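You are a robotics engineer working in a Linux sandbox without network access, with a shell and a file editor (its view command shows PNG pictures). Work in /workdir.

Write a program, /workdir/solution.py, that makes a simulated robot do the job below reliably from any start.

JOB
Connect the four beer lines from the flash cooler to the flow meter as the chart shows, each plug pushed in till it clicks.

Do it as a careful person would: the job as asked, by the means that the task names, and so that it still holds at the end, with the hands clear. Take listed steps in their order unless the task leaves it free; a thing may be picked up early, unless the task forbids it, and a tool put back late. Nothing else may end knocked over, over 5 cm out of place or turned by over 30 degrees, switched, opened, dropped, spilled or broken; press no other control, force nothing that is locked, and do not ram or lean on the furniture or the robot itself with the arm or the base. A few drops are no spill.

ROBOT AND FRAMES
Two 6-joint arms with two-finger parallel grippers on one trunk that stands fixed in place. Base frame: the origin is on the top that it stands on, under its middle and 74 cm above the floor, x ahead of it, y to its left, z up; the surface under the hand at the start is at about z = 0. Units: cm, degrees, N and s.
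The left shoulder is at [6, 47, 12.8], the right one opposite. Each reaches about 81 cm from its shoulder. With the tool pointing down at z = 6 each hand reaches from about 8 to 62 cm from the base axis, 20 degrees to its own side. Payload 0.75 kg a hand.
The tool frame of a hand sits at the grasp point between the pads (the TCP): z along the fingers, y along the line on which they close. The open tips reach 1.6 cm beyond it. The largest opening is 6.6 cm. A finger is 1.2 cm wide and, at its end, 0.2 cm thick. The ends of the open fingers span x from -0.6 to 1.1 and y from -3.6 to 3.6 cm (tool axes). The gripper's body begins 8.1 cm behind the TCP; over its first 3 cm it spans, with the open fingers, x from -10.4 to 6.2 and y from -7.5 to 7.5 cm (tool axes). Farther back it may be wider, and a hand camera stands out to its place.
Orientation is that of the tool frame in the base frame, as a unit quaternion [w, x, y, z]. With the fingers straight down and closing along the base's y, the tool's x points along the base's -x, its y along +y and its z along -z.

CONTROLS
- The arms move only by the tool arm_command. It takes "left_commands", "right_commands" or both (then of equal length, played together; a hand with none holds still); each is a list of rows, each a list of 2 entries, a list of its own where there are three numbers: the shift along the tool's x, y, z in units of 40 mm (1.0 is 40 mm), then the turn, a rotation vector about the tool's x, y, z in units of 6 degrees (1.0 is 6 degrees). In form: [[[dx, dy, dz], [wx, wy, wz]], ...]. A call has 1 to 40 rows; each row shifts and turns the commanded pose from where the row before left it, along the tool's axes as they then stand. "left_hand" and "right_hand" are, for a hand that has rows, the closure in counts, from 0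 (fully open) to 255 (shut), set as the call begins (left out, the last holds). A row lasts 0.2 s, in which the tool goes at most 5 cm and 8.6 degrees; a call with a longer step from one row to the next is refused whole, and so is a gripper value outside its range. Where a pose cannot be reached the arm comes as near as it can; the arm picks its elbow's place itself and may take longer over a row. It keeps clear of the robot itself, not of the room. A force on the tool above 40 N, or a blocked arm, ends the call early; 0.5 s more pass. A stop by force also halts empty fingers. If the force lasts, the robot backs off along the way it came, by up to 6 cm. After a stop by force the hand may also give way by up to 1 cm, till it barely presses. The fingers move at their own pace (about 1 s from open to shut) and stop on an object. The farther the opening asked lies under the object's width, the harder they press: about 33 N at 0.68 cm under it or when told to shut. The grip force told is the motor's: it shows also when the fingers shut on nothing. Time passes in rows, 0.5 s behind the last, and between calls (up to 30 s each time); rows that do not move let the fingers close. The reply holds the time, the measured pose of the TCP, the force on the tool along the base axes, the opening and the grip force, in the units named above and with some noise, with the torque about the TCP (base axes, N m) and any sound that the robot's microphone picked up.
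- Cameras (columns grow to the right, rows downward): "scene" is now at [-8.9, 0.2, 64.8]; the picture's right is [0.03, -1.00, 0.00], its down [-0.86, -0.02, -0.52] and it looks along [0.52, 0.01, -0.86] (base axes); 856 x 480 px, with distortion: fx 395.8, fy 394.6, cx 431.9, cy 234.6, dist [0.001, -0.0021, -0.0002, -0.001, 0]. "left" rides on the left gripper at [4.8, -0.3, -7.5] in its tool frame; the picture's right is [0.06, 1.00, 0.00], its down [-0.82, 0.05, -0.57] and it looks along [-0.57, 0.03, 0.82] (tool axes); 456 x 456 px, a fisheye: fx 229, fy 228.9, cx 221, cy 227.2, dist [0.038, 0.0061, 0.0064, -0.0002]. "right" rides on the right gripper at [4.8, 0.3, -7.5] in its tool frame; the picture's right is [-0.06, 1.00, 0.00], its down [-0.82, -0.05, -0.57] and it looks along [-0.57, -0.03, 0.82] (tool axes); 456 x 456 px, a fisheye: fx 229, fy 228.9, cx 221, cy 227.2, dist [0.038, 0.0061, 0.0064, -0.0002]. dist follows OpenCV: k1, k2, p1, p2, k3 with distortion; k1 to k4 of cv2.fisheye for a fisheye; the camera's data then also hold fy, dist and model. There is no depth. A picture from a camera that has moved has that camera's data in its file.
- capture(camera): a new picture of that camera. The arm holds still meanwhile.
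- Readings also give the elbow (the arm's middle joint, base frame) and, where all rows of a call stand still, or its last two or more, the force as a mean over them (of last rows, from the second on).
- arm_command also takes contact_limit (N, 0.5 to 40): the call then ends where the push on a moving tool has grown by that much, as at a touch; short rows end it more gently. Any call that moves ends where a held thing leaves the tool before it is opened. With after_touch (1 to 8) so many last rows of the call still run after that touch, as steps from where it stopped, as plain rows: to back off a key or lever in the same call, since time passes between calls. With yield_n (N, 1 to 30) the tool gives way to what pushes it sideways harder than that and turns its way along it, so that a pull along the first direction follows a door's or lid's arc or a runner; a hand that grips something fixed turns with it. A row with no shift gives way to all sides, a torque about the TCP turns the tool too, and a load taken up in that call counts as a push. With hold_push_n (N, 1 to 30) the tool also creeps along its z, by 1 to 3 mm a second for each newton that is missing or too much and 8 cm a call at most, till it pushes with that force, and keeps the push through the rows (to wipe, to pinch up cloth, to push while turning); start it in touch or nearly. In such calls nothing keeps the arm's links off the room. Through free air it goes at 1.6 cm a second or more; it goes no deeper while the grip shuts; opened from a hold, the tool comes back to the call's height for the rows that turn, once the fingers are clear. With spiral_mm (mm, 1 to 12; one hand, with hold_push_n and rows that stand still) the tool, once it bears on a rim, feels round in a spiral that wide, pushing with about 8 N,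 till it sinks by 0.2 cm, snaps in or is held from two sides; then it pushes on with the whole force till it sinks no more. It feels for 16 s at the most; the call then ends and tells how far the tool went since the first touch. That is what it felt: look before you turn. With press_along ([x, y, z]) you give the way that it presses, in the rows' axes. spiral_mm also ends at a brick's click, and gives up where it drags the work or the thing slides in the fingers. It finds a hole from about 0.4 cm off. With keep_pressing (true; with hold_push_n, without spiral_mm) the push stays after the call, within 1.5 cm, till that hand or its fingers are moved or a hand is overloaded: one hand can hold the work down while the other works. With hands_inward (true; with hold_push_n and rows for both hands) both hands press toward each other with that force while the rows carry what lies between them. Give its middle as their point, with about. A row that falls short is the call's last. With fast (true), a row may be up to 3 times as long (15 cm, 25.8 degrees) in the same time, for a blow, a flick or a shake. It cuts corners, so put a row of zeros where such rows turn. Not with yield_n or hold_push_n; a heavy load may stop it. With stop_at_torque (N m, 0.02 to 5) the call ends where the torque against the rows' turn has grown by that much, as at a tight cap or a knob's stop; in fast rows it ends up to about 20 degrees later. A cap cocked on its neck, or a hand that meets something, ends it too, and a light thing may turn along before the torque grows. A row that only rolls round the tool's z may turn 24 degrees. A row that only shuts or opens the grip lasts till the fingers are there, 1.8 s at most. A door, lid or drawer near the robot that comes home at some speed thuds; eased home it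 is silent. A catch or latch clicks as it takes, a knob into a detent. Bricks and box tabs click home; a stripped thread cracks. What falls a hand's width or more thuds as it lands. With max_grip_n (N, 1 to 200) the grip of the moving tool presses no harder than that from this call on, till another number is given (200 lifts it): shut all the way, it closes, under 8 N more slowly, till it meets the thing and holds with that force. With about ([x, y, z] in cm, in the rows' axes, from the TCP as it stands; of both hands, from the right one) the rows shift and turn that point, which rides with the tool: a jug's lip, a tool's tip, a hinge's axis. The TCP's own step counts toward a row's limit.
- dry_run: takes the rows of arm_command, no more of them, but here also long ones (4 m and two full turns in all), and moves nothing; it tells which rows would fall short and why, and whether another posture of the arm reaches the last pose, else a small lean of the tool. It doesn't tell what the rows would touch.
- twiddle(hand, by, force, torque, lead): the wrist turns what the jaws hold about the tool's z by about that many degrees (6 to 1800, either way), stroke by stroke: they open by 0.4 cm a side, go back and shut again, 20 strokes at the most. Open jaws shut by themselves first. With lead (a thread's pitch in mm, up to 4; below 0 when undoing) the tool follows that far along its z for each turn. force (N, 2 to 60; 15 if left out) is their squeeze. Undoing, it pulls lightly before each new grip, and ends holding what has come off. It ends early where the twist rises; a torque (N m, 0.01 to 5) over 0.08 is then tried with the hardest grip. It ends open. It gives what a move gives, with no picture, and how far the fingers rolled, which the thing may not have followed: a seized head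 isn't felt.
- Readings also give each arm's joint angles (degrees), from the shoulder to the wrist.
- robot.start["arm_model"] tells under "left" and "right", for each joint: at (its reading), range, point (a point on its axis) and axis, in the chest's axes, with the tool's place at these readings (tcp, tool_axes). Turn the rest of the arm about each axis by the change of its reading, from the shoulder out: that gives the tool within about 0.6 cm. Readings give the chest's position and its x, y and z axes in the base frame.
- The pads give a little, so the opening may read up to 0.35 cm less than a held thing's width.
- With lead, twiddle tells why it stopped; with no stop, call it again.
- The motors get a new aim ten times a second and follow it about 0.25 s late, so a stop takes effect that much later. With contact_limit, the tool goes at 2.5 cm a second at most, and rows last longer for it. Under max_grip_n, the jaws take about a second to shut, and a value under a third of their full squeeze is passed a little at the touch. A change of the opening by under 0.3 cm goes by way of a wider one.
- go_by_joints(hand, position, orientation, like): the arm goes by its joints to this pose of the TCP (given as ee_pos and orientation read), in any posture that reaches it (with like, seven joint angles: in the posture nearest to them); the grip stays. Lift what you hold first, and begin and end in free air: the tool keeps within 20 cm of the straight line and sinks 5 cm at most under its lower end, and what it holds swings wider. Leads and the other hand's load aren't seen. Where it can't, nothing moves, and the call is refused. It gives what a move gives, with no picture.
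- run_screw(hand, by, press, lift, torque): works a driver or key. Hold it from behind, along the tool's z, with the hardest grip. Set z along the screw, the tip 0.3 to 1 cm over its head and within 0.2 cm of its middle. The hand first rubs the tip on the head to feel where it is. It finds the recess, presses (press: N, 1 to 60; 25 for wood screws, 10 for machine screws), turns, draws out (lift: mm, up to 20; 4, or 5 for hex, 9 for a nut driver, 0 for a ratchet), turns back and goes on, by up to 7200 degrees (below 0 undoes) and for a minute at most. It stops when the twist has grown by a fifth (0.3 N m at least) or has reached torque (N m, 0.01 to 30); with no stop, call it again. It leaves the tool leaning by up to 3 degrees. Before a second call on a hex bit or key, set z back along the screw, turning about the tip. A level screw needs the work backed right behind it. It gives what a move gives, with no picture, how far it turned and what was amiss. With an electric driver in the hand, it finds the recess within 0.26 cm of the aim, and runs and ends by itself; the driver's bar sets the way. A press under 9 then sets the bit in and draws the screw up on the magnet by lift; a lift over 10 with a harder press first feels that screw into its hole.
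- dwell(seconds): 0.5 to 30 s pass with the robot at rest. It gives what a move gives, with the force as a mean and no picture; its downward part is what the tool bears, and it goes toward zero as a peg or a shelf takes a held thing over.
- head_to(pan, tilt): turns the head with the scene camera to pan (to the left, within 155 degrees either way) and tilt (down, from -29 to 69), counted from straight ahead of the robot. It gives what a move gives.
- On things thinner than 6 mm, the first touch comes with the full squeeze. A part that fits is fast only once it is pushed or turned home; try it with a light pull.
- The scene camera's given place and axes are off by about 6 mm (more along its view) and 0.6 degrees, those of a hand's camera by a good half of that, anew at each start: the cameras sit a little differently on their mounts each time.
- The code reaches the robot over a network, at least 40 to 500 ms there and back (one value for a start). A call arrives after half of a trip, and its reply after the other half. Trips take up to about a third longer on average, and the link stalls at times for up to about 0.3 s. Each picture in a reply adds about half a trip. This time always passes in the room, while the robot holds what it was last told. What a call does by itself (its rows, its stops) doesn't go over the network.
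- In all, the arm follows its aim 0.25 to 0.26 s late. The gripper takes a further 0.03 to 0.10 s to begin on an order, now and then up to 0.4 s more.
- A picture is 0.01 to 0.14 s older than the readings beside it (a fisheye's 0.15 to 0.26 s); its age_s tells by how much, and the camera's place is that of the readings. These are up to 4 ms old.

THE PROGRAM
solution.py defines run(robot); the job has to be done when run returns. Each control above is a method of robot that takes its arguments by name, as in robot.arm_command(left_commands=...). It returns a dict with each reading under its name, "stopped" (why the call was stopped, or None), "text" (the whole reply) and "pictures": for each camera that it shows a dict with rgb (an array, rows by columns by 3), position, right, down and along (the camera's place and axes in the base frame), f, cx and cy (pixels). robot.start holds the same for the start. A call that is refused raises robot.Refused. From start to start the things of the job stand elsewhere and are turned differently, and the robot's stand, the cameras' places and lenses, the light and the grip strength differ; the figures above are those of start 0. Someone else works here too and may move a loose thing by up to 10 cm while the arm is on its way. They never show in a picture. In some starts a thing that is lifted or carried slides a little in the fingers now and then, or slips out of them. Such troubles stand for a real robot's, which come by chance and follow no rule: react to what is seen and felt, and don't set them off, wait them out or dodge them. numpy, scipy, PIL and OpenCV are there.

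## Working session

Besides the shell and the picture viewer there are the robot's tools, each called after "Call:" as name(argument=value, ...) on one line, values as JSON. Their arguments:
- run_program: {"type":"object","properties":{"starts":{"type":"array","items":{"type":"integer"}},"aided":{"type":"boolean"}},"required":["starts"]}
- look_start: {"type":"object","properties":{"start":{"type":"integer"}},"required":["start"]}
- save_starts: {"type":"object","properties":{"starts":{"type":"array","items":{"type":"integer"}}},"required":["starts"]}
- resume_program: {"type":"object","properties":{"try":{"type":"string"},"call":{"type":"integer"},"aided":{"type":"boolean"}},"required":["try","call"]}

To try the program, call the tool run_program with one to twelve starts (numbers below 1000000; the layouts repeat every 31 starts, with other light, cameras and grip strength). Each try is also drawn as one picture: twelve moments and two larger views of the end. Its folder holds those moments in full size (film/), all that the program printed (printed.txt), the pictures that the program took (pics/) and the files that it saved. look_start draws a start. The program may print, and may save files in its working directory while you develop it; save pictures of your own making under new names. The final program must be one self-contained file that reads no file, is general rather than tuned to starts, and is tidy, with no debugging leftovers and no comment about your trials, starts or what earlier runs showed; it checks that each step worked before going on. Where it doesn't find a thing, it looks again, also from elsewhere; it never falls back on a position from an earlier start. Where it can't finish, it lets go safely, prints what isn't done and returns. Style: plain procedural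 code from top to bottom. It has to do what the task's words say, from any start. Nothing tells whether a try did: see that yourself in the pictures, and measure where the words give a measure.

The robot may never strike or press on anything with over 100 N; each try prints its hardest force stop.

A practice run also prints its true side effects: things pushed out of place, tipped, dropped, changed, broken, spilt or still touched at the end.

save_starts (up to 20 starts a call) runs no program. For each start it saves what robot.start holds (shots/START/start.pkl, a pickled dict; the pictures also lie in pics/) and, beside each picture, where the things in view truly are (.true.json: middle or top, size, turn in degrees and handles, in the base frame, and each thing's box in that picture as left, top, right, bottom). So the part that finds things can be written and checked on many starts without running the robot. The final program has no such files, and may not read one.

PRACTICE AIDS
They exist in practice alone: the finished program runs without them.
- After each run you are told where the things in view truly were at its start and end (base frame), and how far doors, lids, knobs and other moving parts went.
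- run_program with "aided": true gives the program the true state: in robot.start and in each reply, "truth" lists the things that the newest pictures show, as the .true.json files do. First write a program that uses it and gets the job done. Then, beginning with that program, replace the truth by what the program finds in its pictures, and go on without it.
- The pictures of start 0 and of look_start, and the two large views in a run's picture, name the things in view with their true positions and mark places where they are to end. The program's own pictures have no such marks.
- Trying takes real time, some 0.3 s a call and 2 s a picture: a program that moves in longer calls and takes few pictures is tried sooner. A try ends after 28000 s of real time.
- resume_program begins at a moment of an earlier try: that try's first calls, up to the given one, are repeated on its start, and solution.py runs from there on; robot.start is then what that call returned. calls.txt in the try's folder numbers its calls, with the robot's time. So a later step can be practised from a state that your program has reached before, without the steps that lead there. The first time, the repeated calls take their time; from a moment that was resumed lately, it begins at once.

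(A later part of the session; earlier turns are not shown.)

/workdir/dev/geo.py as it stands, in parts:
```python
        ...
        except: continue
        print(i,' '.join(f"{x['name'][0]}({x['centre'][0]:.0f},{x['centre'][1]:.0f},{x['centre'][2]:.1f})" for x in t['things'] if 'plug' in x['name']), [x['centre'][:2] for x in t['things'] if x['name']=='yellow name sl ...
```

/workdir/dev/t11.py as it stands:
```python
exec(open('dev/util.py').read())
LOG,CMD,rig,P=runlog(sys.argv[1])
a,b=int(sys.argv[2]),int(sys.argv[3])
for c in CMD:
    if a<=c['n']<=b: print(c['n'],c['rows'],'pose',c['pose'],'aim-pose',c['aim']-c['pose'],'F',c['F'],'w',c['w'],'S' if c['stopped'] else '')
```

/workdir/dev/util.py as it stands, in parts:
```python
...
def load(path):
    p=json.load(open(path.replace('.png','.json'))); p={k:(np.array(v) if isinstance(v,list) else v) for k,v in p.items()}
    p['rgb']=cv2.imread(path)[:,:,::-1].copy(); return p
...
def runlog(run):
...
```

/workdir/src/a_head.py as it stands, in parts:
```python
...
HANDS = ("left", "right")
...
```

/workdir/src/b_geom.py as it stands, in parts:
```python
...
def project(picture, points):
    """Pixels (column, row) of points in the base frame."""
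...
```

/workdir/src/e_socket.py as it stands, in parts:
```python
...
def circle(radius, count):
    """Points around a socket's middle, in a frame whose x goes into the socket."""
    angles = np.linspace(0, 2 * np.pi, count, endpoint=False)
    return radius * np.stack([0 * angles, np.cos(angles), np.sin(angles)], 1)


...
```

```bash
cd /workdir; ls runs | tail -4; cat runs/017_start0/log.txt | cut -c1-200
```

```text
017_start0
017_start1
017_start4
017_start5
   1    0 camera_offset ([ 0.17  0.19 -0.5 ], 0.65)
   3    2 camera_offset ([ 0.15  0.18 -0.47], 0.73)
   4    2 camera_offset ([ 0.28 -0.13 -0.06], 0.67)
   6    6 camera_offset ([ 0.29 -0.12 -0.06], 0.71)
   9    9 rows_in_scene {cooler: [46.75 25.75  5.  ], meter: [46.75 -3.75  5.  ]}
  12   15 fit_row ([45.99 29.96  3.78], ypr[ 4.1  0.  -0.5])
  15   21 fit_row ([46.25 -0.34  3.4 ], ypr[2.4 0.  0.3])
  21   34 fit_row ([47.08 -4.11  4.76], ypr[-2.4  0.  -0.1])
  25   41 next_step ========== ((yellow, meter), {hand: left, direct: True, score: 2.86}, [41.15 -8.5   0.8 ], -90.00) grasp [ 40.64  -8.     2.21 -90.    22.    20.  ] to [35.61  7.81  7.64  2.44 22.
  28   50 fit_plug ([40.82 -6.3   0.48], ypr[-90.1  -1.6   3.1], 0.71)
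  30   52 fit_plug ([41.4  -6.35  0.43], ypr[-89.4  -2.8  -1.4], 0.65)
  33   58 touch True at [ 40.92  -5.87   2.27 -89.31  21.97  19.77]
  36   64 touch False at [ 41.13  -6.19   2.15 -89.16  23.13  20.71]
  38   66 fit_plug ([41.66 -6.12  0.62], ypr[-88.1  -2.   20.1], 0.50)
  38   66 held_plug offset [-0.04 -0.06 -1.61] in-hand ypr[ 1.7 -1.5 -0.4] w 1.57 tip [41.76 -9.12  0.72]
  38   66 pick_up ok
  43   80 bring_tip off [-0.07 -0.03  0.02]
  44   80 fit_plug ([38.28  7.55  2.14], ypr[3.3 0.4 0.1], 0.46) true [38.6  6.2  2.5] [1.   0.   0.08]
  44   80 held_plug offset [-0.13  0.01 -1.61] in-hand ypr[0.9 0.4 0.6] w 1.56 tip [41.28  7.72  2.12]
  44   80 fit_socket [46.51  7.52  4.31]
  45   83 bring_tip off [ 0.1   0.05 -0.14]
  46   84 bring_tip off [ 0.04 -0.   -0.07]
  47   87 touch True at [43.6   6.93  4.81  1.96 21.2  -0.13]
  48   88 press f 4 off [ 0.01 -0.04 -0.03] F [-6.6  1.8  1. ] w 1.56 tcp [43.61  6.89  4.78  1.94 21.2  -0.25]
  49   88 fit_plug ([43.46  6.89  3.17], ypr[2.7 1.1 2.4], 0.40) true [43.8  5.7  3.5] [1. 0. 0.]
  49   88 held_plug offset [-0.15  0.01 -1.61] in-hand ypr[0.7 1.1 2.7] w 1.56 tip [46.46  7.03  3.12]
  49   88 fit_socket [46.46  7.07  4.64]
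  52   94 bring_tip off [-0.03  0.16 -0.06]
  53   95 bring_tip off [-0.04 -0.31  0.6 ]
  54   96 bring_tip off [0.02 0.03 0.18]
  55   97 bring_tip off [-0.05 -0.07 -0.14]
  56   99 press f 0 off [-0.14 -0.08 -0.13] F [-4.1  4.  -1. ] w 1.56 tcp [43.75  6.83  6.14  2.54 21.79 -0.14]
  57  100 press f 3 off [-0.06 -0.03 -0.16] F [-6.6  3.8 -2.7] w 1.56 tcp [44.08  6.89  6.1   2.43 21.9  -0.12]
  58  102 press f 6 off [-0.03 -0.08 -0.19] F [-8.5  2.6 -1.6] w 1.56 tcp [44.45  6.86  6.07  2.31 21.9  -0.1 ]
  59  103 press f 9 off [-0.1  -0.12 -0.18] F [-12.    2.5   1. ] w 1.56 tcp [44.74  6.84  6.08  2.29 22.03 -0.21]
  59  103 slide_in True off [ 1.15 -0.07 -0.18]
  59  103 enter_socket [47.61  7.    4.46]
  60  106 press f 16 off [-0.17 -0.03 -0.02] F [-22.1   6.6   1.8] w 1.56 tcp [45.02  6.82  6.06  2.09 22.15 -0.06]
  61  109 !! arm_command ['heard: snap']
  61  109 press f 21 off [ 0.22 -0.05  0.01] F [-26.8   5.3   4.3] w 1.56 tcp [45.4   6.82  6.09  2.25 22.36 -0.44]
  62  111 push_till_click True
  62  111 push_home True
  64  115 carry_out True
  68  122 next_step ========== ((yellow, cooler), {hand: left, direct: True, score: 1.19}, [42.95 43.4   0.8 ], 70.00) grasp [ 42.16  42.72   2.21  70.    45.   -20.  ] to [35.49 27.02  8.    4.13 45.
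  71  129 fit_plug ([40.91 46.54  0.2 ], ypr[80.3  1.2  0.5], 0.65) true [42.4 45.9  0.8] [0.24 0.97 0.  ]
  73  132 fit_plug ([41.36 47.13  0.23], ypr[80.4  0.4 -0.1], 0.65) true [42.4 45.9  0.8] [0.24 0.97 0.  ]
  75  134 fit_plug ([41.32 46.97  0.26], ypr[80.2  1.  -1.8], 0.64) true [42.4 45.9  0.8] [0.24 0.97 0.  ]
  78  140 touch True at [ 40.94  46.     1.92  80.49  44.66 -20.79]
  81  145 touch True at [ 40.98  45.97   1.79  80.11  44.77 -20.37]
  84  147 fit_plug ([41.59 47.31  0.46], ypr[ 79.5  -0.  -18.3], 0.56) true [42.5 46.   0.9] [0.28 0.96 0.04]
  84  147 held_plug offset [ 1.32  0.03 -1.5 ] in-hand ypr[-0.6  0.2  1.6] w 1.57 tip [42.13 50.26  0.46]
  84  147 pick_up ok
  89  161 bring_tip off [ 0.08 -0.12  0.11]
  90  161 fit_plug ([38.86 26.57  2.64], ypr[ 2.9 -0.   4.7], 0.57) true [38.5 24.4  2.9] [ 1.   -0.04  0.  ]
  90  161 held_plug offset [ 1.38 -0.   -1.49] in-hand ypr[-0.6 -0.   4.6] w 1.56 tip [41.85 26.73  2.64]
  90  161 fit_socket [46.98 27.6   4.67]
  91  163 bring_tip off [-0.08  0.07 -0.17]
  92  165 bring_tip off [-0.01 -0.06 -0.01]
  93  167 touch True at [42.76 27.19  5.17  3.75 44.82  0.07]
  94  169 press f 4 off [ 0.    0.04 -0.08] F [-3.9  0.6 -0.5] w 1.56 tcp [42.77 27.25  5.11  3.41 44.57  0.46]
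  95  169 fit_plug ([44.23 27.36  3.53], ypr[ 2.9 -0.1  8.3], 0.57) true [43.8 25.2  3.9] [ 1.   -0.04  0.  ]
  95  169 held_plug offset [ 1.46  0.01 -1.58] in-hand ypr[-0.5 -0.1  7.9] w 1.56 tip [47.22 27.51  3.54]
  95  169 fit_socket [47.24 27.15  4.64]
  98  173 bring_tip off [ 0.01 -0.02  0.09]
  99  175 bring_tip off [-0.05 -0.2   0.02]
 100  176 bring_tip off [0.01 0.03 0.05]
 101  177 bring_tip off [ 0.01 -0.06 -0.04]
 102  179 press f 0 off [-0.18 -0.05 -0.11] F [-3.8  0.9 -0.7] w 1.56 tcp [42.91 26.89  6.09  3.11 44.68  0.33]
 103  180 press f 3 off [-0.05 -0.09 -0.09] F [-4.7  0.4 -0.8] w 1.56 tcp [43.25 26.88  6.09  2.9  44.93  0.41]
 104  181 press f 6 off [-0.05 -0.14 -0.08] F [-7.5  0.7  0.8] w 1.56 tcp [43.59 26.86  6.1   2.85 44.93  0.31]
 105  183 press f 9 off [-0.13 -0.18 -0.08] F [-7.9 -1.  -3. ] w 1.56 tcp [43.85 26.85  6.11  2.81 44.82  0.2 ]
 105  183 slide_in True off [ 1.07 -0.1  -0.08]
 105  183 enter_socket [48.31 27.06  4.56]
 106  185 press f 16 off [-0.04 -0.04 -0.02] F [-16.8  -0.2   1.5] w 1.56 tcp [44.25 26.85  6.08  2.11 45.04  0.61]
 107  187 !! arm_command ['heard: snap']
 107  187 press f 21 off [ 0.14 -0.05 -0.04] F [-16.3  -1.1  -3. ] w 1.56 tcp [44.44 26.84  6.07  2.07 44.93  0.51]
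 108  189 push_till_click True
 108  189 push_home True
 110  193 carry_out True
 114  199 next_step ========== ((blue, meter), {hand: right, direct: True, score: 11.60}, [ 27.05 -13.3    0.8 ], -90.00) grasp [ 27.05 -12.8    2.   -90.    22.     0.  ] to [36.67 -6.76  8.96 -2.41 
 117  207 fit_plug ([ 26.78 -13.17   0.84], ypr[-88.7  -4.   -1.6], 0.67) true [ 26.7 -12.7   0.8] [ 0.08 -1.    0.  ]
 119  209 fit_plug ([ 26.91 -13.26   0.78], ypr[-88.9  -3.9   0.4], 0.63) true [ 26.7 -12.7   0.8] [ 0.08 -1.    0.  ]
 122  215 touch True at [ 26.8  -12.82   2.31 -89.08  22.43   0.07]
 125  220 touch True at [ 26.77 -12.83   2.31 -88.89  22.59   0.19]
 128  223 fit_plug ([ 26.67 -13.13   1.  ], ypr[-89.8  -2.9  -0.9], 0.44) true [ 26.4 -12.7   0.8] [ 0.04 -1.    0.  ]
 128  223 held_plug offset [ 0.19 -0.04 -1.37] in-hand ypr[-0.9 -2.9 -1. ] w 1.45 tip [ 26.68 -16.13   1.15]
 128  223 pick_up ok
 133  236 bring_tip off [0.1  0.16 0.02]
 134  236 fit_plug ([39.57 -6.3   3.37], ypr[-3.3 -1.1 -1.3], 0.48)
 134  236 held_plug offset [ 0.16 -0.   -1.41] in-hand ypr[-0.9 -1.1 -1.9] w 1.45 tip [42.57 -6.47  3.43]
 134  236 fit_socket [46.72 -6.36  4.89]
 135  238 bring_tip off [-0.08 -0.02 -0.03]
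 136  240 bring_tip off [-0.1   0.04 -0.01]
 137  243 touch True at [43.87 -5.85  5.01 -1.75 20.98 -0.03]
 138  244 press f 4 off [ 0.    0.04 -0.01] F [-4.8 -0.2  1.2] w 1.45 tcp [43.87 -5.82  5.   -1.64 20.98 -0.05]
 139  244 fit_plug ([44.05 -5.85  3.62], ypr[-2.4 -0.5 -2.5], 0.42)
 139  244 held_plug offset [ 0.18 -0.02 -1.38] in-hand ypr[-0.8 -0.5 -2.5] w 1.45 tip [47.05 -5.98  3.64]
 139  244 fit_socket [47.03 -6.15  4.86]
 142  249 bring_tip off [-0.02 -0.01  0.04]
 143  251 bring_tip off [0.1  0.11 0.47]
 144  252 bring_tip off [0.07 0.08 0.04]
 145  253 bring_tip off [-0.04 -0.08 -0.02]
 146  255 press f 0 off [-0.14 -0.   -0.03] F [-3.  -3.8  0.6] w 1.45 tcp [44.   -5.98  6.14 -2.29 21.9   0.21]
 147  256 press f 3 off [-0.01  0.01 -0.11] F [-6.5 -5.3  0.2] w 1.45 tcp [44.39 -5.99  6.07 -2.05 21.78  0.28]
 148  258 press f 6 off [ 0.1  -0.   -0.12] F [-7.5 -2.5 -2.5] w 1.45 tcp [44.88 -6.02  6.04 -2.12 22.03  0.53]
 148  258 slide_in True off [ 1.05 -0.04 -0.12]
 148  258 enter_socket [48.08 -6.19  4.74]
 149  261 press f 16 off [-0.08  0.05 -0.05] F [-19.1  -3.9  -0.6] w 1.45 tcp [45.25 -5.99  5.99 -1.4  22.14  0.62]
 150  263 !! arm_command ['heard: snap']
 150  263 press f 21 off [ 0.29  0.08 -0.05] F [-23.5  -2.2   1.1] w 1.45 tcp [45.61 -5.97  5.99 -1.53 22.47  1.12]
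 151  266 push_till_click True
 151  266 push_home True
 153  270 carry_out True
```

```bash
cd /workdir; for s in 1 4 5; do echo "#### $s"; grep -v "bring_tip\|press f\|camera_off" runs/017_start$s/log.txt | cut -c1-220; done; ls -la --time-style=full-iso runs/017_start*/log.pkl runs/017_start*/solution.py
```

```text
#### 1
   9    7 rows_in_scene {cooler: [52.   37.75  5.  ], meter: [52.25  7.5   5.  ]}
  12   12 fit_row ([51.39 37.34  5.2 ], ypr[ 1.4  0.  -1.5])
  15   17 fit_row ([51.19  7.27  5.02], ypr[ 1.2  0.  -1.8])
  21   30 fit_row ([52.34  6.36  5.3 ], ypr[-2.4  0.  -0.4])
  25   37 next_step ========== ((yellow, meter), {hand: right, direct: False, score: 13.00}, [ 44.85 -17.5    0.8 ], -90.00) grasp [ 44.85 -17.31   2.   -90.     5.     0.  ] to [ 39.19  -5.07   5.   -70.     5.     0.  
  28   47 fit_plug ([ 44.23 -18.06   0.77], ypr[-90.9  -2.   -0.7], 0.71) true [ 44.1 -17.8   0.8] [ 0. -1.  0.]
  30   49 fit_plug ([ 44.32 -17.95   0.65], ypr[-90.7  -4.   -0.7], 0.71) true [ 44.1 -17.8   0.8] [ 0. -1.  0.]
  33   55 touch True at [ 44.34 -17.75   1.68 -90.49   4.79  -0.06]
  36   60 touch True at [ 44.35 -17.76   1.7  -90.4    4.78   0.1 ]
  38   63 pick_up ok
  44   77 touch True at [ 39.08  -4.94   1.77 -70.03   4.65  -0.24]
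  47   82 carry_out True
  51   88 next_step ========== ((yellow, meter), {hand: left, direct: True, score: 12.68}, [39.45 -4.6   0.8 ], -60.00) grasp [ 39.1  -4.    2.  -60.   33.    0. ] to [40.52 15.46  8.96  1.23 33.    0.  ]
  54   97 fit_plug ([38.42 -5.02  0.57], ypr[-57.5   1.8  -1. ], 0.66) true [38.7 -4.8  0.9] [ 0.49 -0.87 -0.08]
  56  100 fit_plug ([38.48 -4.84  0.86], ypr[-57.5   3.3   0.6], 0.64) true [38.7 -4.8  0.9] [ 0.49 -0.87 -0.08]
  59  105 touch True at [ 38.07  -4.19   2.1  -57.67  33.22   0.39]
  62  110 touch True at [ 38.25  -4.38   2.07 -57.72  34.06   0.6 ]
  65  113 fit_plug ([38.55 -4.79  1.03], ypr[-57.1   3.6  -0. ], 0.50) true [38.8 -4.8  0.9] [ 0.52 -0.85 -0.08]
  65  113 held_plug offset [ 0.55  0.01 -1.06] in-hand ypr[ 0.6  3.6 -0.8] w 1.45 tip [40.18 -7.31  0.84]
  65  113 pick_up ok
  71  124 fit_plug ([43.39 15.41  3.48], ypr[ 1.8  4.3 -0.7], 0.53) true [43.8 15.6  3.5] [0.92 0.31 0.26]
  71  124 held_plug offset [ 0.48 -0.   -1.07] in-hand ypr[ 0.3  4.3 -0.3] w 1.45 tip [46.38 15.51  3.26]
  71  124 fit_socket [51.04 15.71  5.1 ]
  74  131 touch True at [47.99 15.24  5.28  1.33 33.13 -0.75]
  76  132 fit_plug ([48.47 15.23  4.18], ypr[ 0.9  4.5 -1. ], 0.56) true [48.8 15.4  4.2] [ 1.    0.   -0.08]
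  76  132 held_plug offset [ 0.48  0.01 -1.08] in-hand ypr[-0.1  4.5 -0.3] w 1.45 tip [51.46 15.28  3.95]
  76  132 fit_socket [51.44 15.66  5.06]
  86  145 slide_in True off [ 1.15 -0.01 -0.05]
  86  145 enter_socket [52.59 15.65  5.  ]
  89  152 !! arm_command ['heard: snap']
  90  154 push_till_click True
  90  154 push_home True
  92  158 carry_out True
  96  164 next_step ========== ((yellow, cooler), {hand: left, direct: True, score: -0.57}, [43.95 37.1   0.8 ], 100.00) grasp [ 43.6   36.11   2.21 100.    45.   -20.  ] to [40.75 34.53  9.47  1.44 45.    0.  ]
  99  172 fit_plug ([43.67 37.    0.36], ypr[100.5  -1.1  -0.3], 0.62) true [43.6 37.5  0.8] [-0.16  0.99  0.  ]
 101  174 fit_plug ([43.59 36.85  0.64], ypr[100.5   0.8  -0.4], 0.61) true [43.6 37.5  0.8] [-0.16  0.99  0.  ]
 104  180 touch True at [ 43.38  35.91   2.07 100.38  44.78 -20.07]
 107  184 touch True at [ 43.44  35.84   2.02 100.56  44.38 -20.44]
 110  187 fit_plug ([43.53 37.05  0.7 ], ypr[100.6   0.4 -19.9], 0.55) true [43.6 37.6  0.9] [-0.16  0.99  0.04]
 110  187 held_plug offset [ 1.08  0.12 -1.45] in-hand ypr[0.3 0.3 0.1] w 1.46 tip [42.98 40.    0.68]
 110  187 pick_up ok
 116  200 fit_plug ([44.27 34.28  4.07], ypr[ 1.9  0.3 -0.2], 0.58) true [44.6 34.4  4.1] [ 1.    0.   -0.04]
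 116  200 held_plug offset [ 1.26  0.   -1.51] in-hand ypr[ 0.6  0.3 -0.2] w 1.46 tip [47.27 34.38  4.06]
 116  200 fit_socket [51.24 34.74  5.04]
 119  207 touch True at [47.33 34.57  5.52  1.13 44.31  0.04]
 121  208 fit_plug ([48.53 34.62  4.  ], ypr[1.8 0.6 0.8], 0.59) true [48.9 34.8  4. ] [ 1.    0.   -0.04]
 121  208 held_plug offset [ 1.19 -0.01 -1.52] in-hand ypr[0.8 0.6 0.6] w 1.45 tip [51.53 34.71  3.97]
 121  208 fit_socket [51.53 34.67  5.05]
 130  219 slide_in True off [ 1.06  0.01 -0.02]
 130  219 enter_socket [52.59 34.69  5.02]
 132  223 !! arm_command ['heard: snap']
 133  224 push_till_click True
 133  224 push_home True
 135  228 carry_out True
#### 4
   9    6 rows_in_scene {cooler: [53.75 33.25  5.  ], meter: [53.25  2.5   5.  ]}
  12   11 fit_row ([50.85 31.23  5.37], ypr[-2.3  0.  -0.5])
  15   16 fit_row ([50.86  1.13  5.16], ypr[-2.7  0.  -0.3])
  21   29 fit_row ([51.5   1.89  4.65], ypr[-1.5  0.   0.5])
  25   36 next_step ========== ((yellow, meter), {hand: left, direct: False, score: 2.49}, [49.75 -4.3   0.8 ], -90.00) grasp [ 48.92  -3.75   2.23 -90.    25.    30.  ] to [ 40.06  -3.73   5.   -70.    25.     0.  ]
  28   46 fit_plug ([47.85 -5.01  0.72], ypr[-89.7  -3.6   3.3], 0.67)
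  29   48 move FAILED [ 47.02  -4.46   5.35 -89.7   25.    30.  ] at [ 50.    -3.91  10.61 -85.75  29.89  34.6 ]
  29   48 pick_up FAILED w 2.81
  31   52 move FAILED [ 48.76  -3.01  13.94 -85.62  29.84  34.49] at [ 46.05  -3.55   8.11 -90.24  23.89  29.34]
  31   52 carry_out False
  35   59 next_step ========== ((yellow, meter), {hand: left, direct: True, score: 1.00}, [49.45 -4.3   0.8 ], -90.00) grasp [ 48.94  -3.8    2.21 -90.    22.    20.  ] to [40.95  9.48  9.32 -2.71 22.    0.  ]
  38   67 fit_plug ([48.   -4.87  0.79], ypr[-89.2  -2.3   2.3], 0.71)
  39   69 move FAILED [ 47.48  -4.38   5.4  -89.24  22.    20.  ] at [ 50.08  -4.38  10.91 -86.1   27.4   24.71]
  39   69 pick_up FAILED w 2.64
  41   73 move FAILED [ 49.05  -3.57  14.49 -85.97  27.15  24.43] at [ 46.95  -3.81   8.48 -89.13  21.4   19.47]
  41   73 carry_out False
  45   80 next_step ========== ((yellow, cooler), {hand: left, direct: True, score: 1.76}, [48.55 54.2   0.8 ], 90.00) grasp [48.55 53.29  2.   90.   45.    0.  ] to [40.04 28.59  9.6  -2.27 45.    0.  ]
  47   87 !! arm_command ['the left wrist leant on something, up to 47 N', 'hardest press of base, trunk or arm so far: 47 N', 'stopped in row 7 (left hand): the arm was blocked (hand on something outside); the commanded
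  47   87 move FAILED [48.55 53.29  9.   90.   45.    0.  ] at [48.23 53.55 11.05 91.18 44.44 -1.62]
  47   87 pick_up FAILED w 6.60
  48   89 !! arm_command ['the left wrist leant on something, up to 7 N', 'hardest press of base, trunk or arm so far: 47 N']
  49   91 !! arm_command ['hardest press of base, trunk or arm so far: 47 N']
  49   91 carry_out False
  50   92 !! arm_command ['hardest press of base, trunk or arm so far: 47 N']
  51   94 !! arm_command ['hardest press of base, trunk or arm so far: 47 N']
#### 5
   9    9 rows_in_scene {cooler: [53.   32.75  5.  ], meter: [53.25  2.5   5.  ]}
  12   14 fit_row ([51.73 31.8   5.5 ], ypr[-1.7  0.   1.6])
  15   20 fit_row ([51.71  1.77  5.87], ypr[-0.8  0.   0.8])
  21   34 fit_row ([51.61  2.99  5.48], ypr[ 1.3  0.  -1.4])
  25   42 next_step ========== ((yellow, meter), {hand: left, direct: True, score: 1.02}, [49.15 -3.1   0.8 ], -90.00) grasp [ 48.64  -2.6    2.21 -90.    22.    20.  ] to [41.53 10.05 10.18 -0.82 22.    0.  ]
  28   51 fit_plug ([47.66 -2.77  0.31], ypr[-85.5  -0.7   0.9], 0.70)
  29   54 move FAILED [ 47.11  -2.31   4.92 -85.51  22.    20.  ] at [ 49.8   -2.96  10.51 -82.29  28.55  24.91]
  29   54 pick_up FAILED w 2.76
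  31   58 move FAILED [ 48.76  -2.13  14.   -82.45  28.44  25.04] at [ 46.44  -1.66   6.89 -86.09  20.57  19.08]
  31   58 carry_out False
  35   66 next_step ========== ((yellow, meter), {hand: left, direct: True, score: 2.06}, [49.15 -3.1   0.8 ], -80.00) grasp [ 48.56  -2.7    2.21 -80.    22.    20.  ] to [41.53 10.05 10.18 -0.82 22.    0.  ]
  38   75 fit_plug ([47.73 -2.77  0.44], ypr[-85.5  -0.5   2.4], 0.72)
  39   77 move FAILED [ 47.18  -2.32   5.04 -85.48  22.    20.  ] at [ 49.71  -2.59  10.5  -82.69  27.8   25.03]
  39   77 pick_up FAILED w 2.73
  41   81 move FAILED [ 48.67  -1.78  14.04 -82.87  27.72  24.73] at [ 46.79  -1.59   7.51 -85.87  21.22  19.62]
  41   81 carry_out False
  45   89 next_step ========== ((yellow, cooler), {hand: left, direct: True, score: 10.52}, [43.15 54.8   0.8 ], 90.00) grasp [43.15 53.89  2.   90.   45.    0.  ] to [40.94 29.13  9.62 -1.65 45.    0.  ]
  48   96 fit_plug ([42.74 54.55  1.11], ypr[93.5 -4.  -2.1], 0.64) true [41.9 54.9  0.8] [-0.08  1.    0.  ]
  50   99 fit_plug ([42.73 54.58  1.08], ypr[93.5 -3.6 -0.9], 0.63) true [41.9 54.9  0.8] [-0.08  1.    0.  ]
  53  105 touch True at [42.74 53.77  2.4  93.72 45.1  -0.14]
  56  110 touch True at [42.7  53.76  2.37 93.55 45.08  0.1 ]
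  59  113 fit_plug ([42.55 54.24  1.24], ypr[93.4 -3.2  0.6], 0.51) true [41.8 54.8  0.8] [-0.08  1.    0.  ]
  59  113 held_plug offset [ 0.42  0.03 -1.19] in-hand ypr[-0.  -3.2  0. ] w 1.47 tip [42.37 57.23  1.41]
  59  113 pick_up ok
  65  127 fit_plug ([44.4  29.11  4.09], ypr[-1.4 -2.4 -0.6], 0.56) true [44.7 30.   4. ] [1. 0. 0.]
  65  127 held_plug offset [ 0.5   0.04 -1.22] in-hand ypr[ 0.4 -2.4 -0.6] w 1.47 tip [47.39 29.03  4.22]
  65  127 fit_socket [51.39 28.48  5.32]
  68  134 touch True at [48.04 28.43  5.35 -1.58 44.05 -0.23]
  70  135 fit_plug ([48.49 28.46  4.06], ypr[-1.7 -1.6 -1.5], 0.54) true [48.9 29.4  4. ] [1.   0.04 0.  ]
  70  135 held_plug offset [ 0.45  0.04 -1.24] in-hand ypr[ 0.1 -1.6 -1.1] w 1.47 tip [51.48 28.37  4.14]
  70  135 fit_socket [51.49 28.69  5.2 ]
  80  150 slide_in False off [ 0.03 -0.25 -0.2 ]
  85  159 touch True at [48.06 28.59  5.46 -1.49 44.21 -0.63]
  87  160 fit_plug ([48.53 28.78  4.18], ypr[-1.9 -1.7 -2.1], 0.55) true [48.9 29.7  4.1] [1. 0. 0.]
  87  160 held_plug offset [ 0.46  0.04 -1.24] in-hand ypr[-0.1 -1.7 -1.9] w 1.46 tip [51.53 28.68  4.27]
  87  160 fit_socket [51.53 28.69  5.2 ]
  96  173 slide_in True off [ 1.13  0.06 -0.03]
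  96  173 enter_socket [52.66 28.75  5.16]
  98  178 !! arm_command ['heard: snap']
  99  180 push_till_click True
  99  180 push_home True
 101  184 carry_out True
-rw-r--r-- 1 agent agent 8304497 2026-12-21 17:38:50.030927446 +0000 runs/017_start0/log.pkl
-rw-r--r-- 1 agent agent   52969 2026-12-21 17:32:18.463742474 +0000 runs/017_start0/solution.py
-rw-r--r-- 1 agent agent 7166437 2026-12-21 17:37:45.666927446 +0000 runs/017_start1/log.pkl
-rw-r--r-- 1 agent agent   52969 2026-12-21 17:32:20.035187263 +0000 runs/017_start1/solution.py
-rw-r--r-- 1 agent agent 4831875 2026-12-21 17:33:58.706927446 +0000 runs/017_start4/log.pkl
-rw-r--r-- 1 agent agent   52969 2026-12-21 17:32:20.036881874 +0000 runs/017_start4/solution.py
-rw-r--r-- 1 agent agent 6255522 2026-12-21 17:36:10.454927446 +0000 runs/017_start5/log.pkl
-rw-r--r-- 1 agent agent   52969 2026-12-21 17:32:19.573019941 +0000 runs/017_start5/solution.py
```

```bash
cd /workdir; python3 dev/t11.py 017_start4 25 33;  python3 dev/t11.py 017_start4 45 52; grep '!!' runs/017_start4/log.txt | cut -c1-600
```

```text
26 20 pose [ 43.72  -3.63  20.93 -90.34  23.71  29.54] aim-pose [-0.14 -0.15  0.9   0.35  1.32  0.56] F [-3.8  4.7 -1.4] w 6.6 
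27 7 pose [ 48.76  -3.97   9.94 -89.94  25.67  30.18] aim-pose [ 0.26  0.55 -1.63 -0.45 -1.52 -0.7 ] F [-2.6  0.9  6.9] w 6.6 
29 6 pose [ 50.    -3.91  10.61 -85.75  29.89  34.6 ] aim-pose [-3.36 -0.53 -6.16 -4.41 -5.63 -5.16] F [-1.   6.8 28.6] w 2.81 
30 5 pose [ 49.82  -3.93  10.51 -85.62  29.84  34.49] aim-pose [-0.16 -0.04 -0.83 -0.67 -0.73 -0.45] F [-0.4  6.7 25.6] w 3.17 
31 7 pose [ 46.05  -3.55   8.11 -90.24  23.89  29.34] aim-pose [2.33 0.49 5.99 4.06 5.74 5.14] F [ 2.2 -2.8 -0.1] w 2.93 
32 4 pose [ 43.22  -3.37  12.18 -89.91  23.1   29.06] aim-pose [-0.5  -0.15  1.1  -0.38  0.75  0.2 ] F [ 2.8 -5.4 -0.6] w 2.93 
33 7 pose [ 33.1   -3.38  20.18 -89.95  24.    29.81] aim-pose [-0.4  -0.04 -0.05 -0.31 -0.13 -0.52] F [ 2.9 -4.5 -0.1] w 2.93 
46 15 pose [43.2  53.44 21.15 90.2  29.77  1.37] aim-pose [ 0.24  0.04  0.81  0.38  0.37 -1.43] F [-3.1  1.4 -0.4] w 6.6 
47 7 pose [48.23 53.55 11.05 91.18 44.44 -1.62] aim-pose [ 0.62 -0.49 -2.19 -1.37  0.6   1.31] F [-1.3  1.1 -0.9] w 6.6 S
48 5 pose [48.25 53.54 11.04 90.89 44.27 -1.68] aim-pose [-0.02  0.01  0.01  0.28  0.18  0.06] F [ 0.5 -0.1  0.6] w 3.01 
49 7 pose [48.32 52.23 14.12 90.79 44.09 -1.28] aim-pose [ 0.07 -0.34  0.91 -0.26 -0.1  -1.06] F [ 0.4  0.3 -2.7] w 3.01 
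50 4 pose [45.12 52.2  19.12 90.6  44.2  -1.12] aim-pose [-0.07 -0.12  0.08 -0.18 -0.18  0.15] F [3.3 0.9 0. ] w 3.01 
51 7 pose [32.9  52.15 20.06 90.63 29.99 -2.02] aim-pose [-0.24  0.23 -0.1   0.25 -0.07  1.  ] F [ 2.2 -0.7  1.1] w 3.01 
  47   87 !! arm_command ['the left wrist leant on something, up to 47 N', 'hardest press of base, trunk or arm so far: 47 N', 'stopped in row 7 (left hand): the arm was blocked (hand on something outside); the commanded pose is now the measured one']
  48   89 !! arm_command ['the left wrist leant on something, up to 7 N', 'hardest press of base, trunk or arm so far: 47 N']
  49   91 !! arm_command ['hardest press of base, trunk or arm so far: 47 N']
  50   92 !! arm_command ['hardest press of base, trunk or arm so far: 47 N']
  51   94 !! arm_command ['hardest press of base, trunk or arm so far: 47 N']
```

View /workdir/runs/017_start4/film.png

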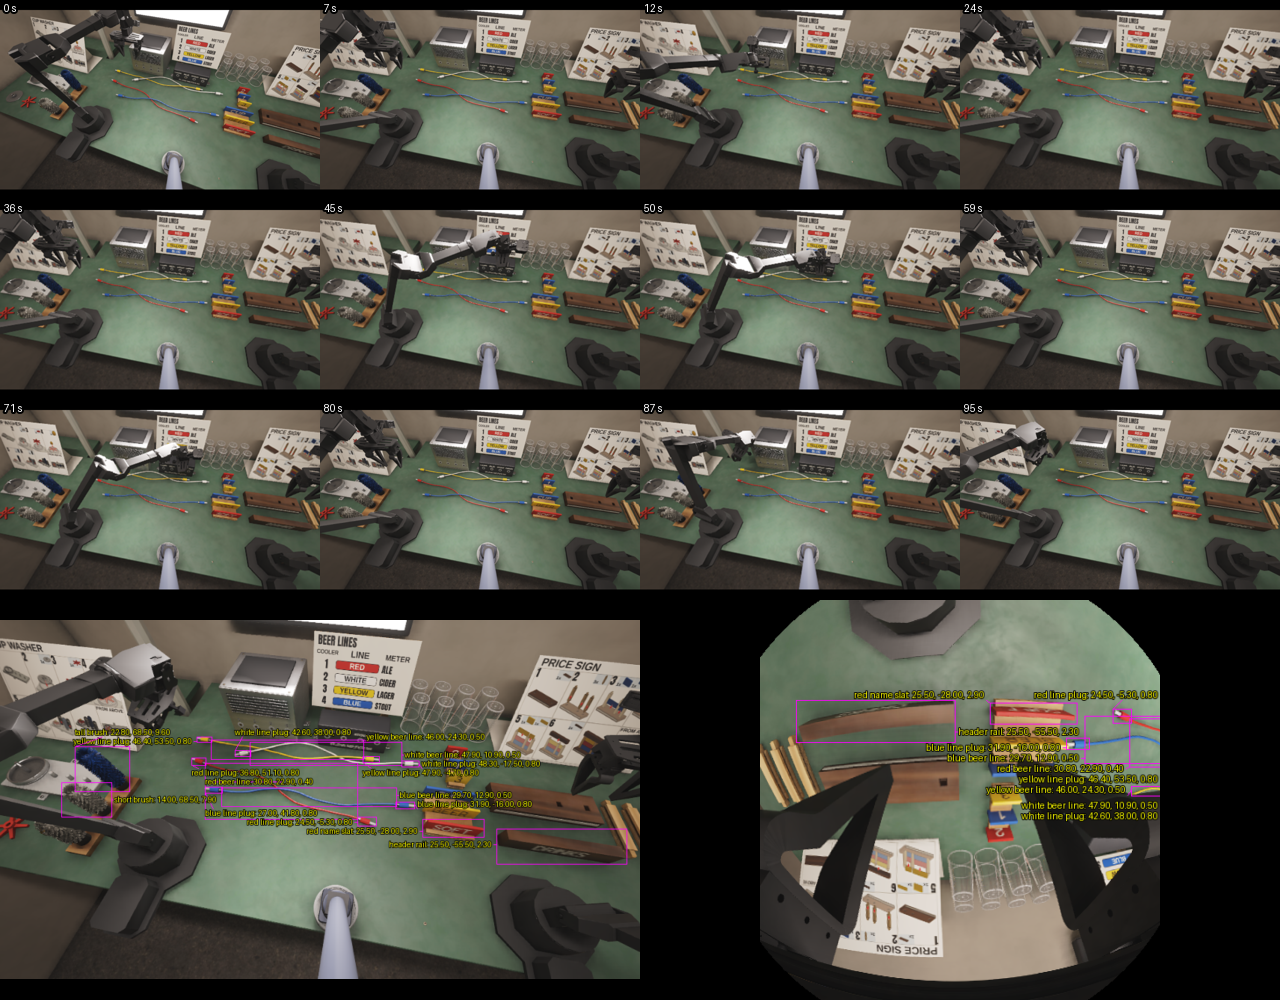

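```bash
cd /workdir; ls runs/017_start4/film; python3 - <<'E'
import cv2,glob,numpy as np
f=sorted(glob.glob('runs/017_start4/film/*.png')); print(f)
a=cv2.imread(f[10]); b=cv2.imread(f[1]); print(a.shape)
cv2.imwrite('dev/a.png',np.vstack([cv2.resize(x[:260,:560],None,fx=2,fy=2,interpolation=cv2.INTER_CUBIC) for x in (a,b)]))
E
```

```text
00_0s.png
01_7s.png
02_12s.png
03_24s.png
04_36s.png
05_45s.png
06_50s.png
07_59s.png
08_71s.png
09_80s.png
10_87s.png
11_95s.png
['runs/017_start4/film/00_0s.png', 'runs/017_start4/film/01_7s.png', 'runs/017_start4/film/02_12s.png', 'runs/017_start4/film/03_24s.png', 'runs/017_start4/film/04_36s.png', 'runs/017_start4/film/05_45s.png', 'runs/017_start4/film/06_50s.png', 'runs/017_start4/film/07_59s.png', 'runs/017_start4/film/08_71s.png', 'runs/017_start4/film/09_80s.png', 'runs/017_start4/film/10_87s.png', 'runs/017_start4/film/11_95s.png']
(400, 640, 3)
```

View /workdir/dev/a.png

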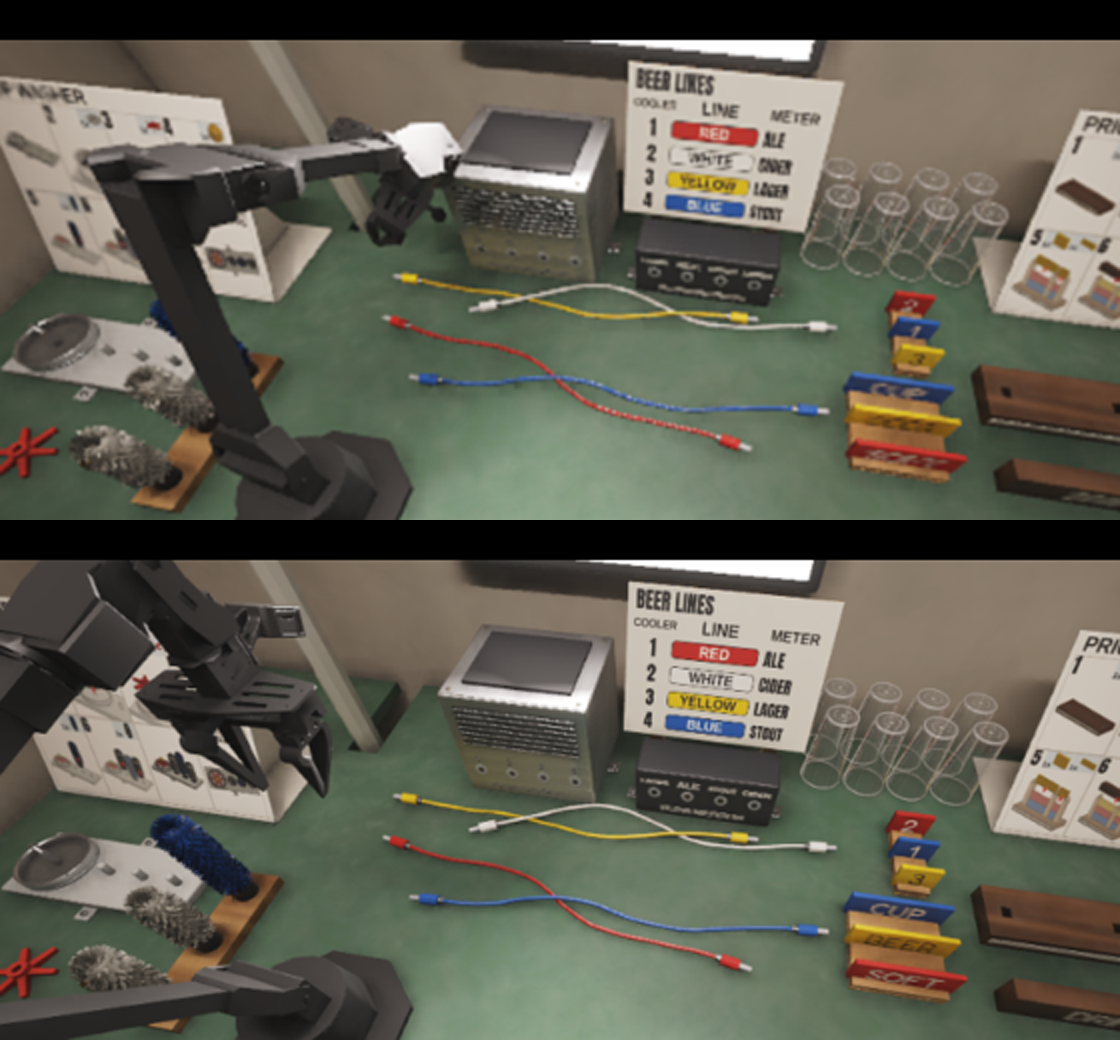

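```bash
cd /workdir; cat > dev/t12.py <<'E'
exec(open('dev/util.py').read())
LOG,CMD,rig,P=runlog('017_start5')
p=[P[k] for k in sorted(P) if P[k]['cam']=='scene'][0]
for h in HANDS:
    ch=rig[h]['chain']; print(h,((ch['point']-ch['tcp'])@ch['tool']).round(1)[3:], (ch['axis']@ch['tool']).round(2)[3:])
im=p['rgb'][:,:,::-1].copy(); im=cv2.resize(im,None,fx=2,fy=2,interpolation=cv2.INTER_CUBIC)
for x in range(10,75,10):
  for y in range(-50,95,10):
    q=(project(p,np.array([x,y,0.]))*2).astype(int); cv2.circle(im,tuple(q),2,(0,0,255),-1); cv2.putText(im,f'{x},{y}',tuple(q+3),0,.35,(0,255,255),1)
cv2.imwrite('dev/a.png',im[:760])
print(rig['rows'])
import collections
for i in range(31):
    T=json.load(open(glob.glob(f'shots/{i}/pics/*scene.true.json')[0])) if glob.glob(f'shots/{i}/pics/*scene.true.json') else []
    T=T['things'] if isinstance(T,dict) else T
    print(i,[(t['name'][:10],t.get('centre'),t.get('size')) for t in T if t['name'] in('tall brush','yellow name slat')])
E
python3 dev/t12.py
```

```text
left [[  7.5   5.6 -16.5]
 [ -0.   -0.  -20. ]
 [  0.   -0.   -9.5]] [[ 0.75  0.56  0.35]
 [-0.59  0.8   0.  ]
 [-0.    0.   -1.  ]]
right [[  9.4   0.1 -16.7]
 [ -0.   -0.  -20. ]
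 [ -0.    0.   -9.5]] [[-0.95 -0.01 -0.32]
 [-0.01  1.    0.  ]
 [ 0.    0.    1.  ]]
{'cooler': array([53.  , 32.75,  5.  ]), 'meter': array([53.25,  2.5 ,  5.  ])}
0 [('yellow nam', [26.0, -33.0, 2.9], [14.1, 0.8, 4.6])]
1 [('yellow nam', [31.0, -23.0, 2.9], [14.1, 0.8, 4.6])]
2 []
3 [('yellow nam', [31.0, -38.0, 2.9], [14.1, 0.8, 4.6])]
4 [('yellow nam', [31.0, -28.0, 2.9], [14.1, 0.8, 4.6])]
5 [('yellow nam', [31.0, -28.0, 2.9], [14.1, 0.8, 4.6])]
6 []
7 []
8 [('yellow nam', [26.0, -33.0, 2.9], [14.1, 0.8, 4.6])]
9 [('yellow nam', [31.0, -33.0, 2.9], [14.1, 0.8, 4.6])]
10 [('yellow nam', [31.0, -38.0, 2.9], [14.1, 0.8, 4.6])]
11 [('yellow nam', [31.0, -28.0, 2.9], [14.1, 0.8, 4.6])]
12 [('yellow nam', [31.0, -38.0, 2.9], [14.1, 0.8, 4.6])]
13 [('yellow nam', [31.0, -28.0, 2.9], [14.1, 0.8, 4.6])]
14 []
15 [('yellow nam', [26.0, -33.0, 2.9], [14.1, 0.8, 4.6])]
16 [('yellow nam', [31.0, -33.0, 2.9], [14.1, 0.8, 4.6])]
17 [('yellow nam', [26.0, -33.0, 2.9], [14.1, 0.8, 4.6])]
18 [('tall brush', [17.8, 63.5, 9.6], [4.9, 4.9, 16.0]), ('yellow nam', [26.0, -33.0, 2.9], [14.1, 0.8, 4.6])]
19 [('tall brush', [22.8, 59.7, 9.6], [4.9, 4.9, 16.0]), ('yellow nam', [31.0, -38.0, 2.9], [14.1, 0.8, 4.6])]
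20 [('yellow nam', [26.0, -33.0, 2.9], [14.1, 0.8, 4.6]), ('tall brush', [17.8, 63.5, 9.6], [4.9, 4.9, 16.0])]
21 []
22 [('yellow nam', [26.0, -33.0, 2.9], [14.1, 0.8, 4.6])]
23 [('yellow nam', [26.0, -33.0, 2.9], [14.1, 0.8, 4.6]), ('tall brush', [17.8, 63.5, 9.6], [4.9, 4.9, 16.0])]
24 []
25 [('yellow nam', [26.0, -33.0, 2.9], [14.1, 0.8, 4.6])]
26 [('yellow nam', [31.0, -33.0, 2.9], [14.1, 0.8, 4.6])]
27 [('yellow nam', [31.0, -38.0, 2.9], [14.1, 0.8, 4.6])]
28 []
29 []
30 [('yellow nam', [31.0, -28.0, 2.9], [14.1, 0.8, 4.6])]
```

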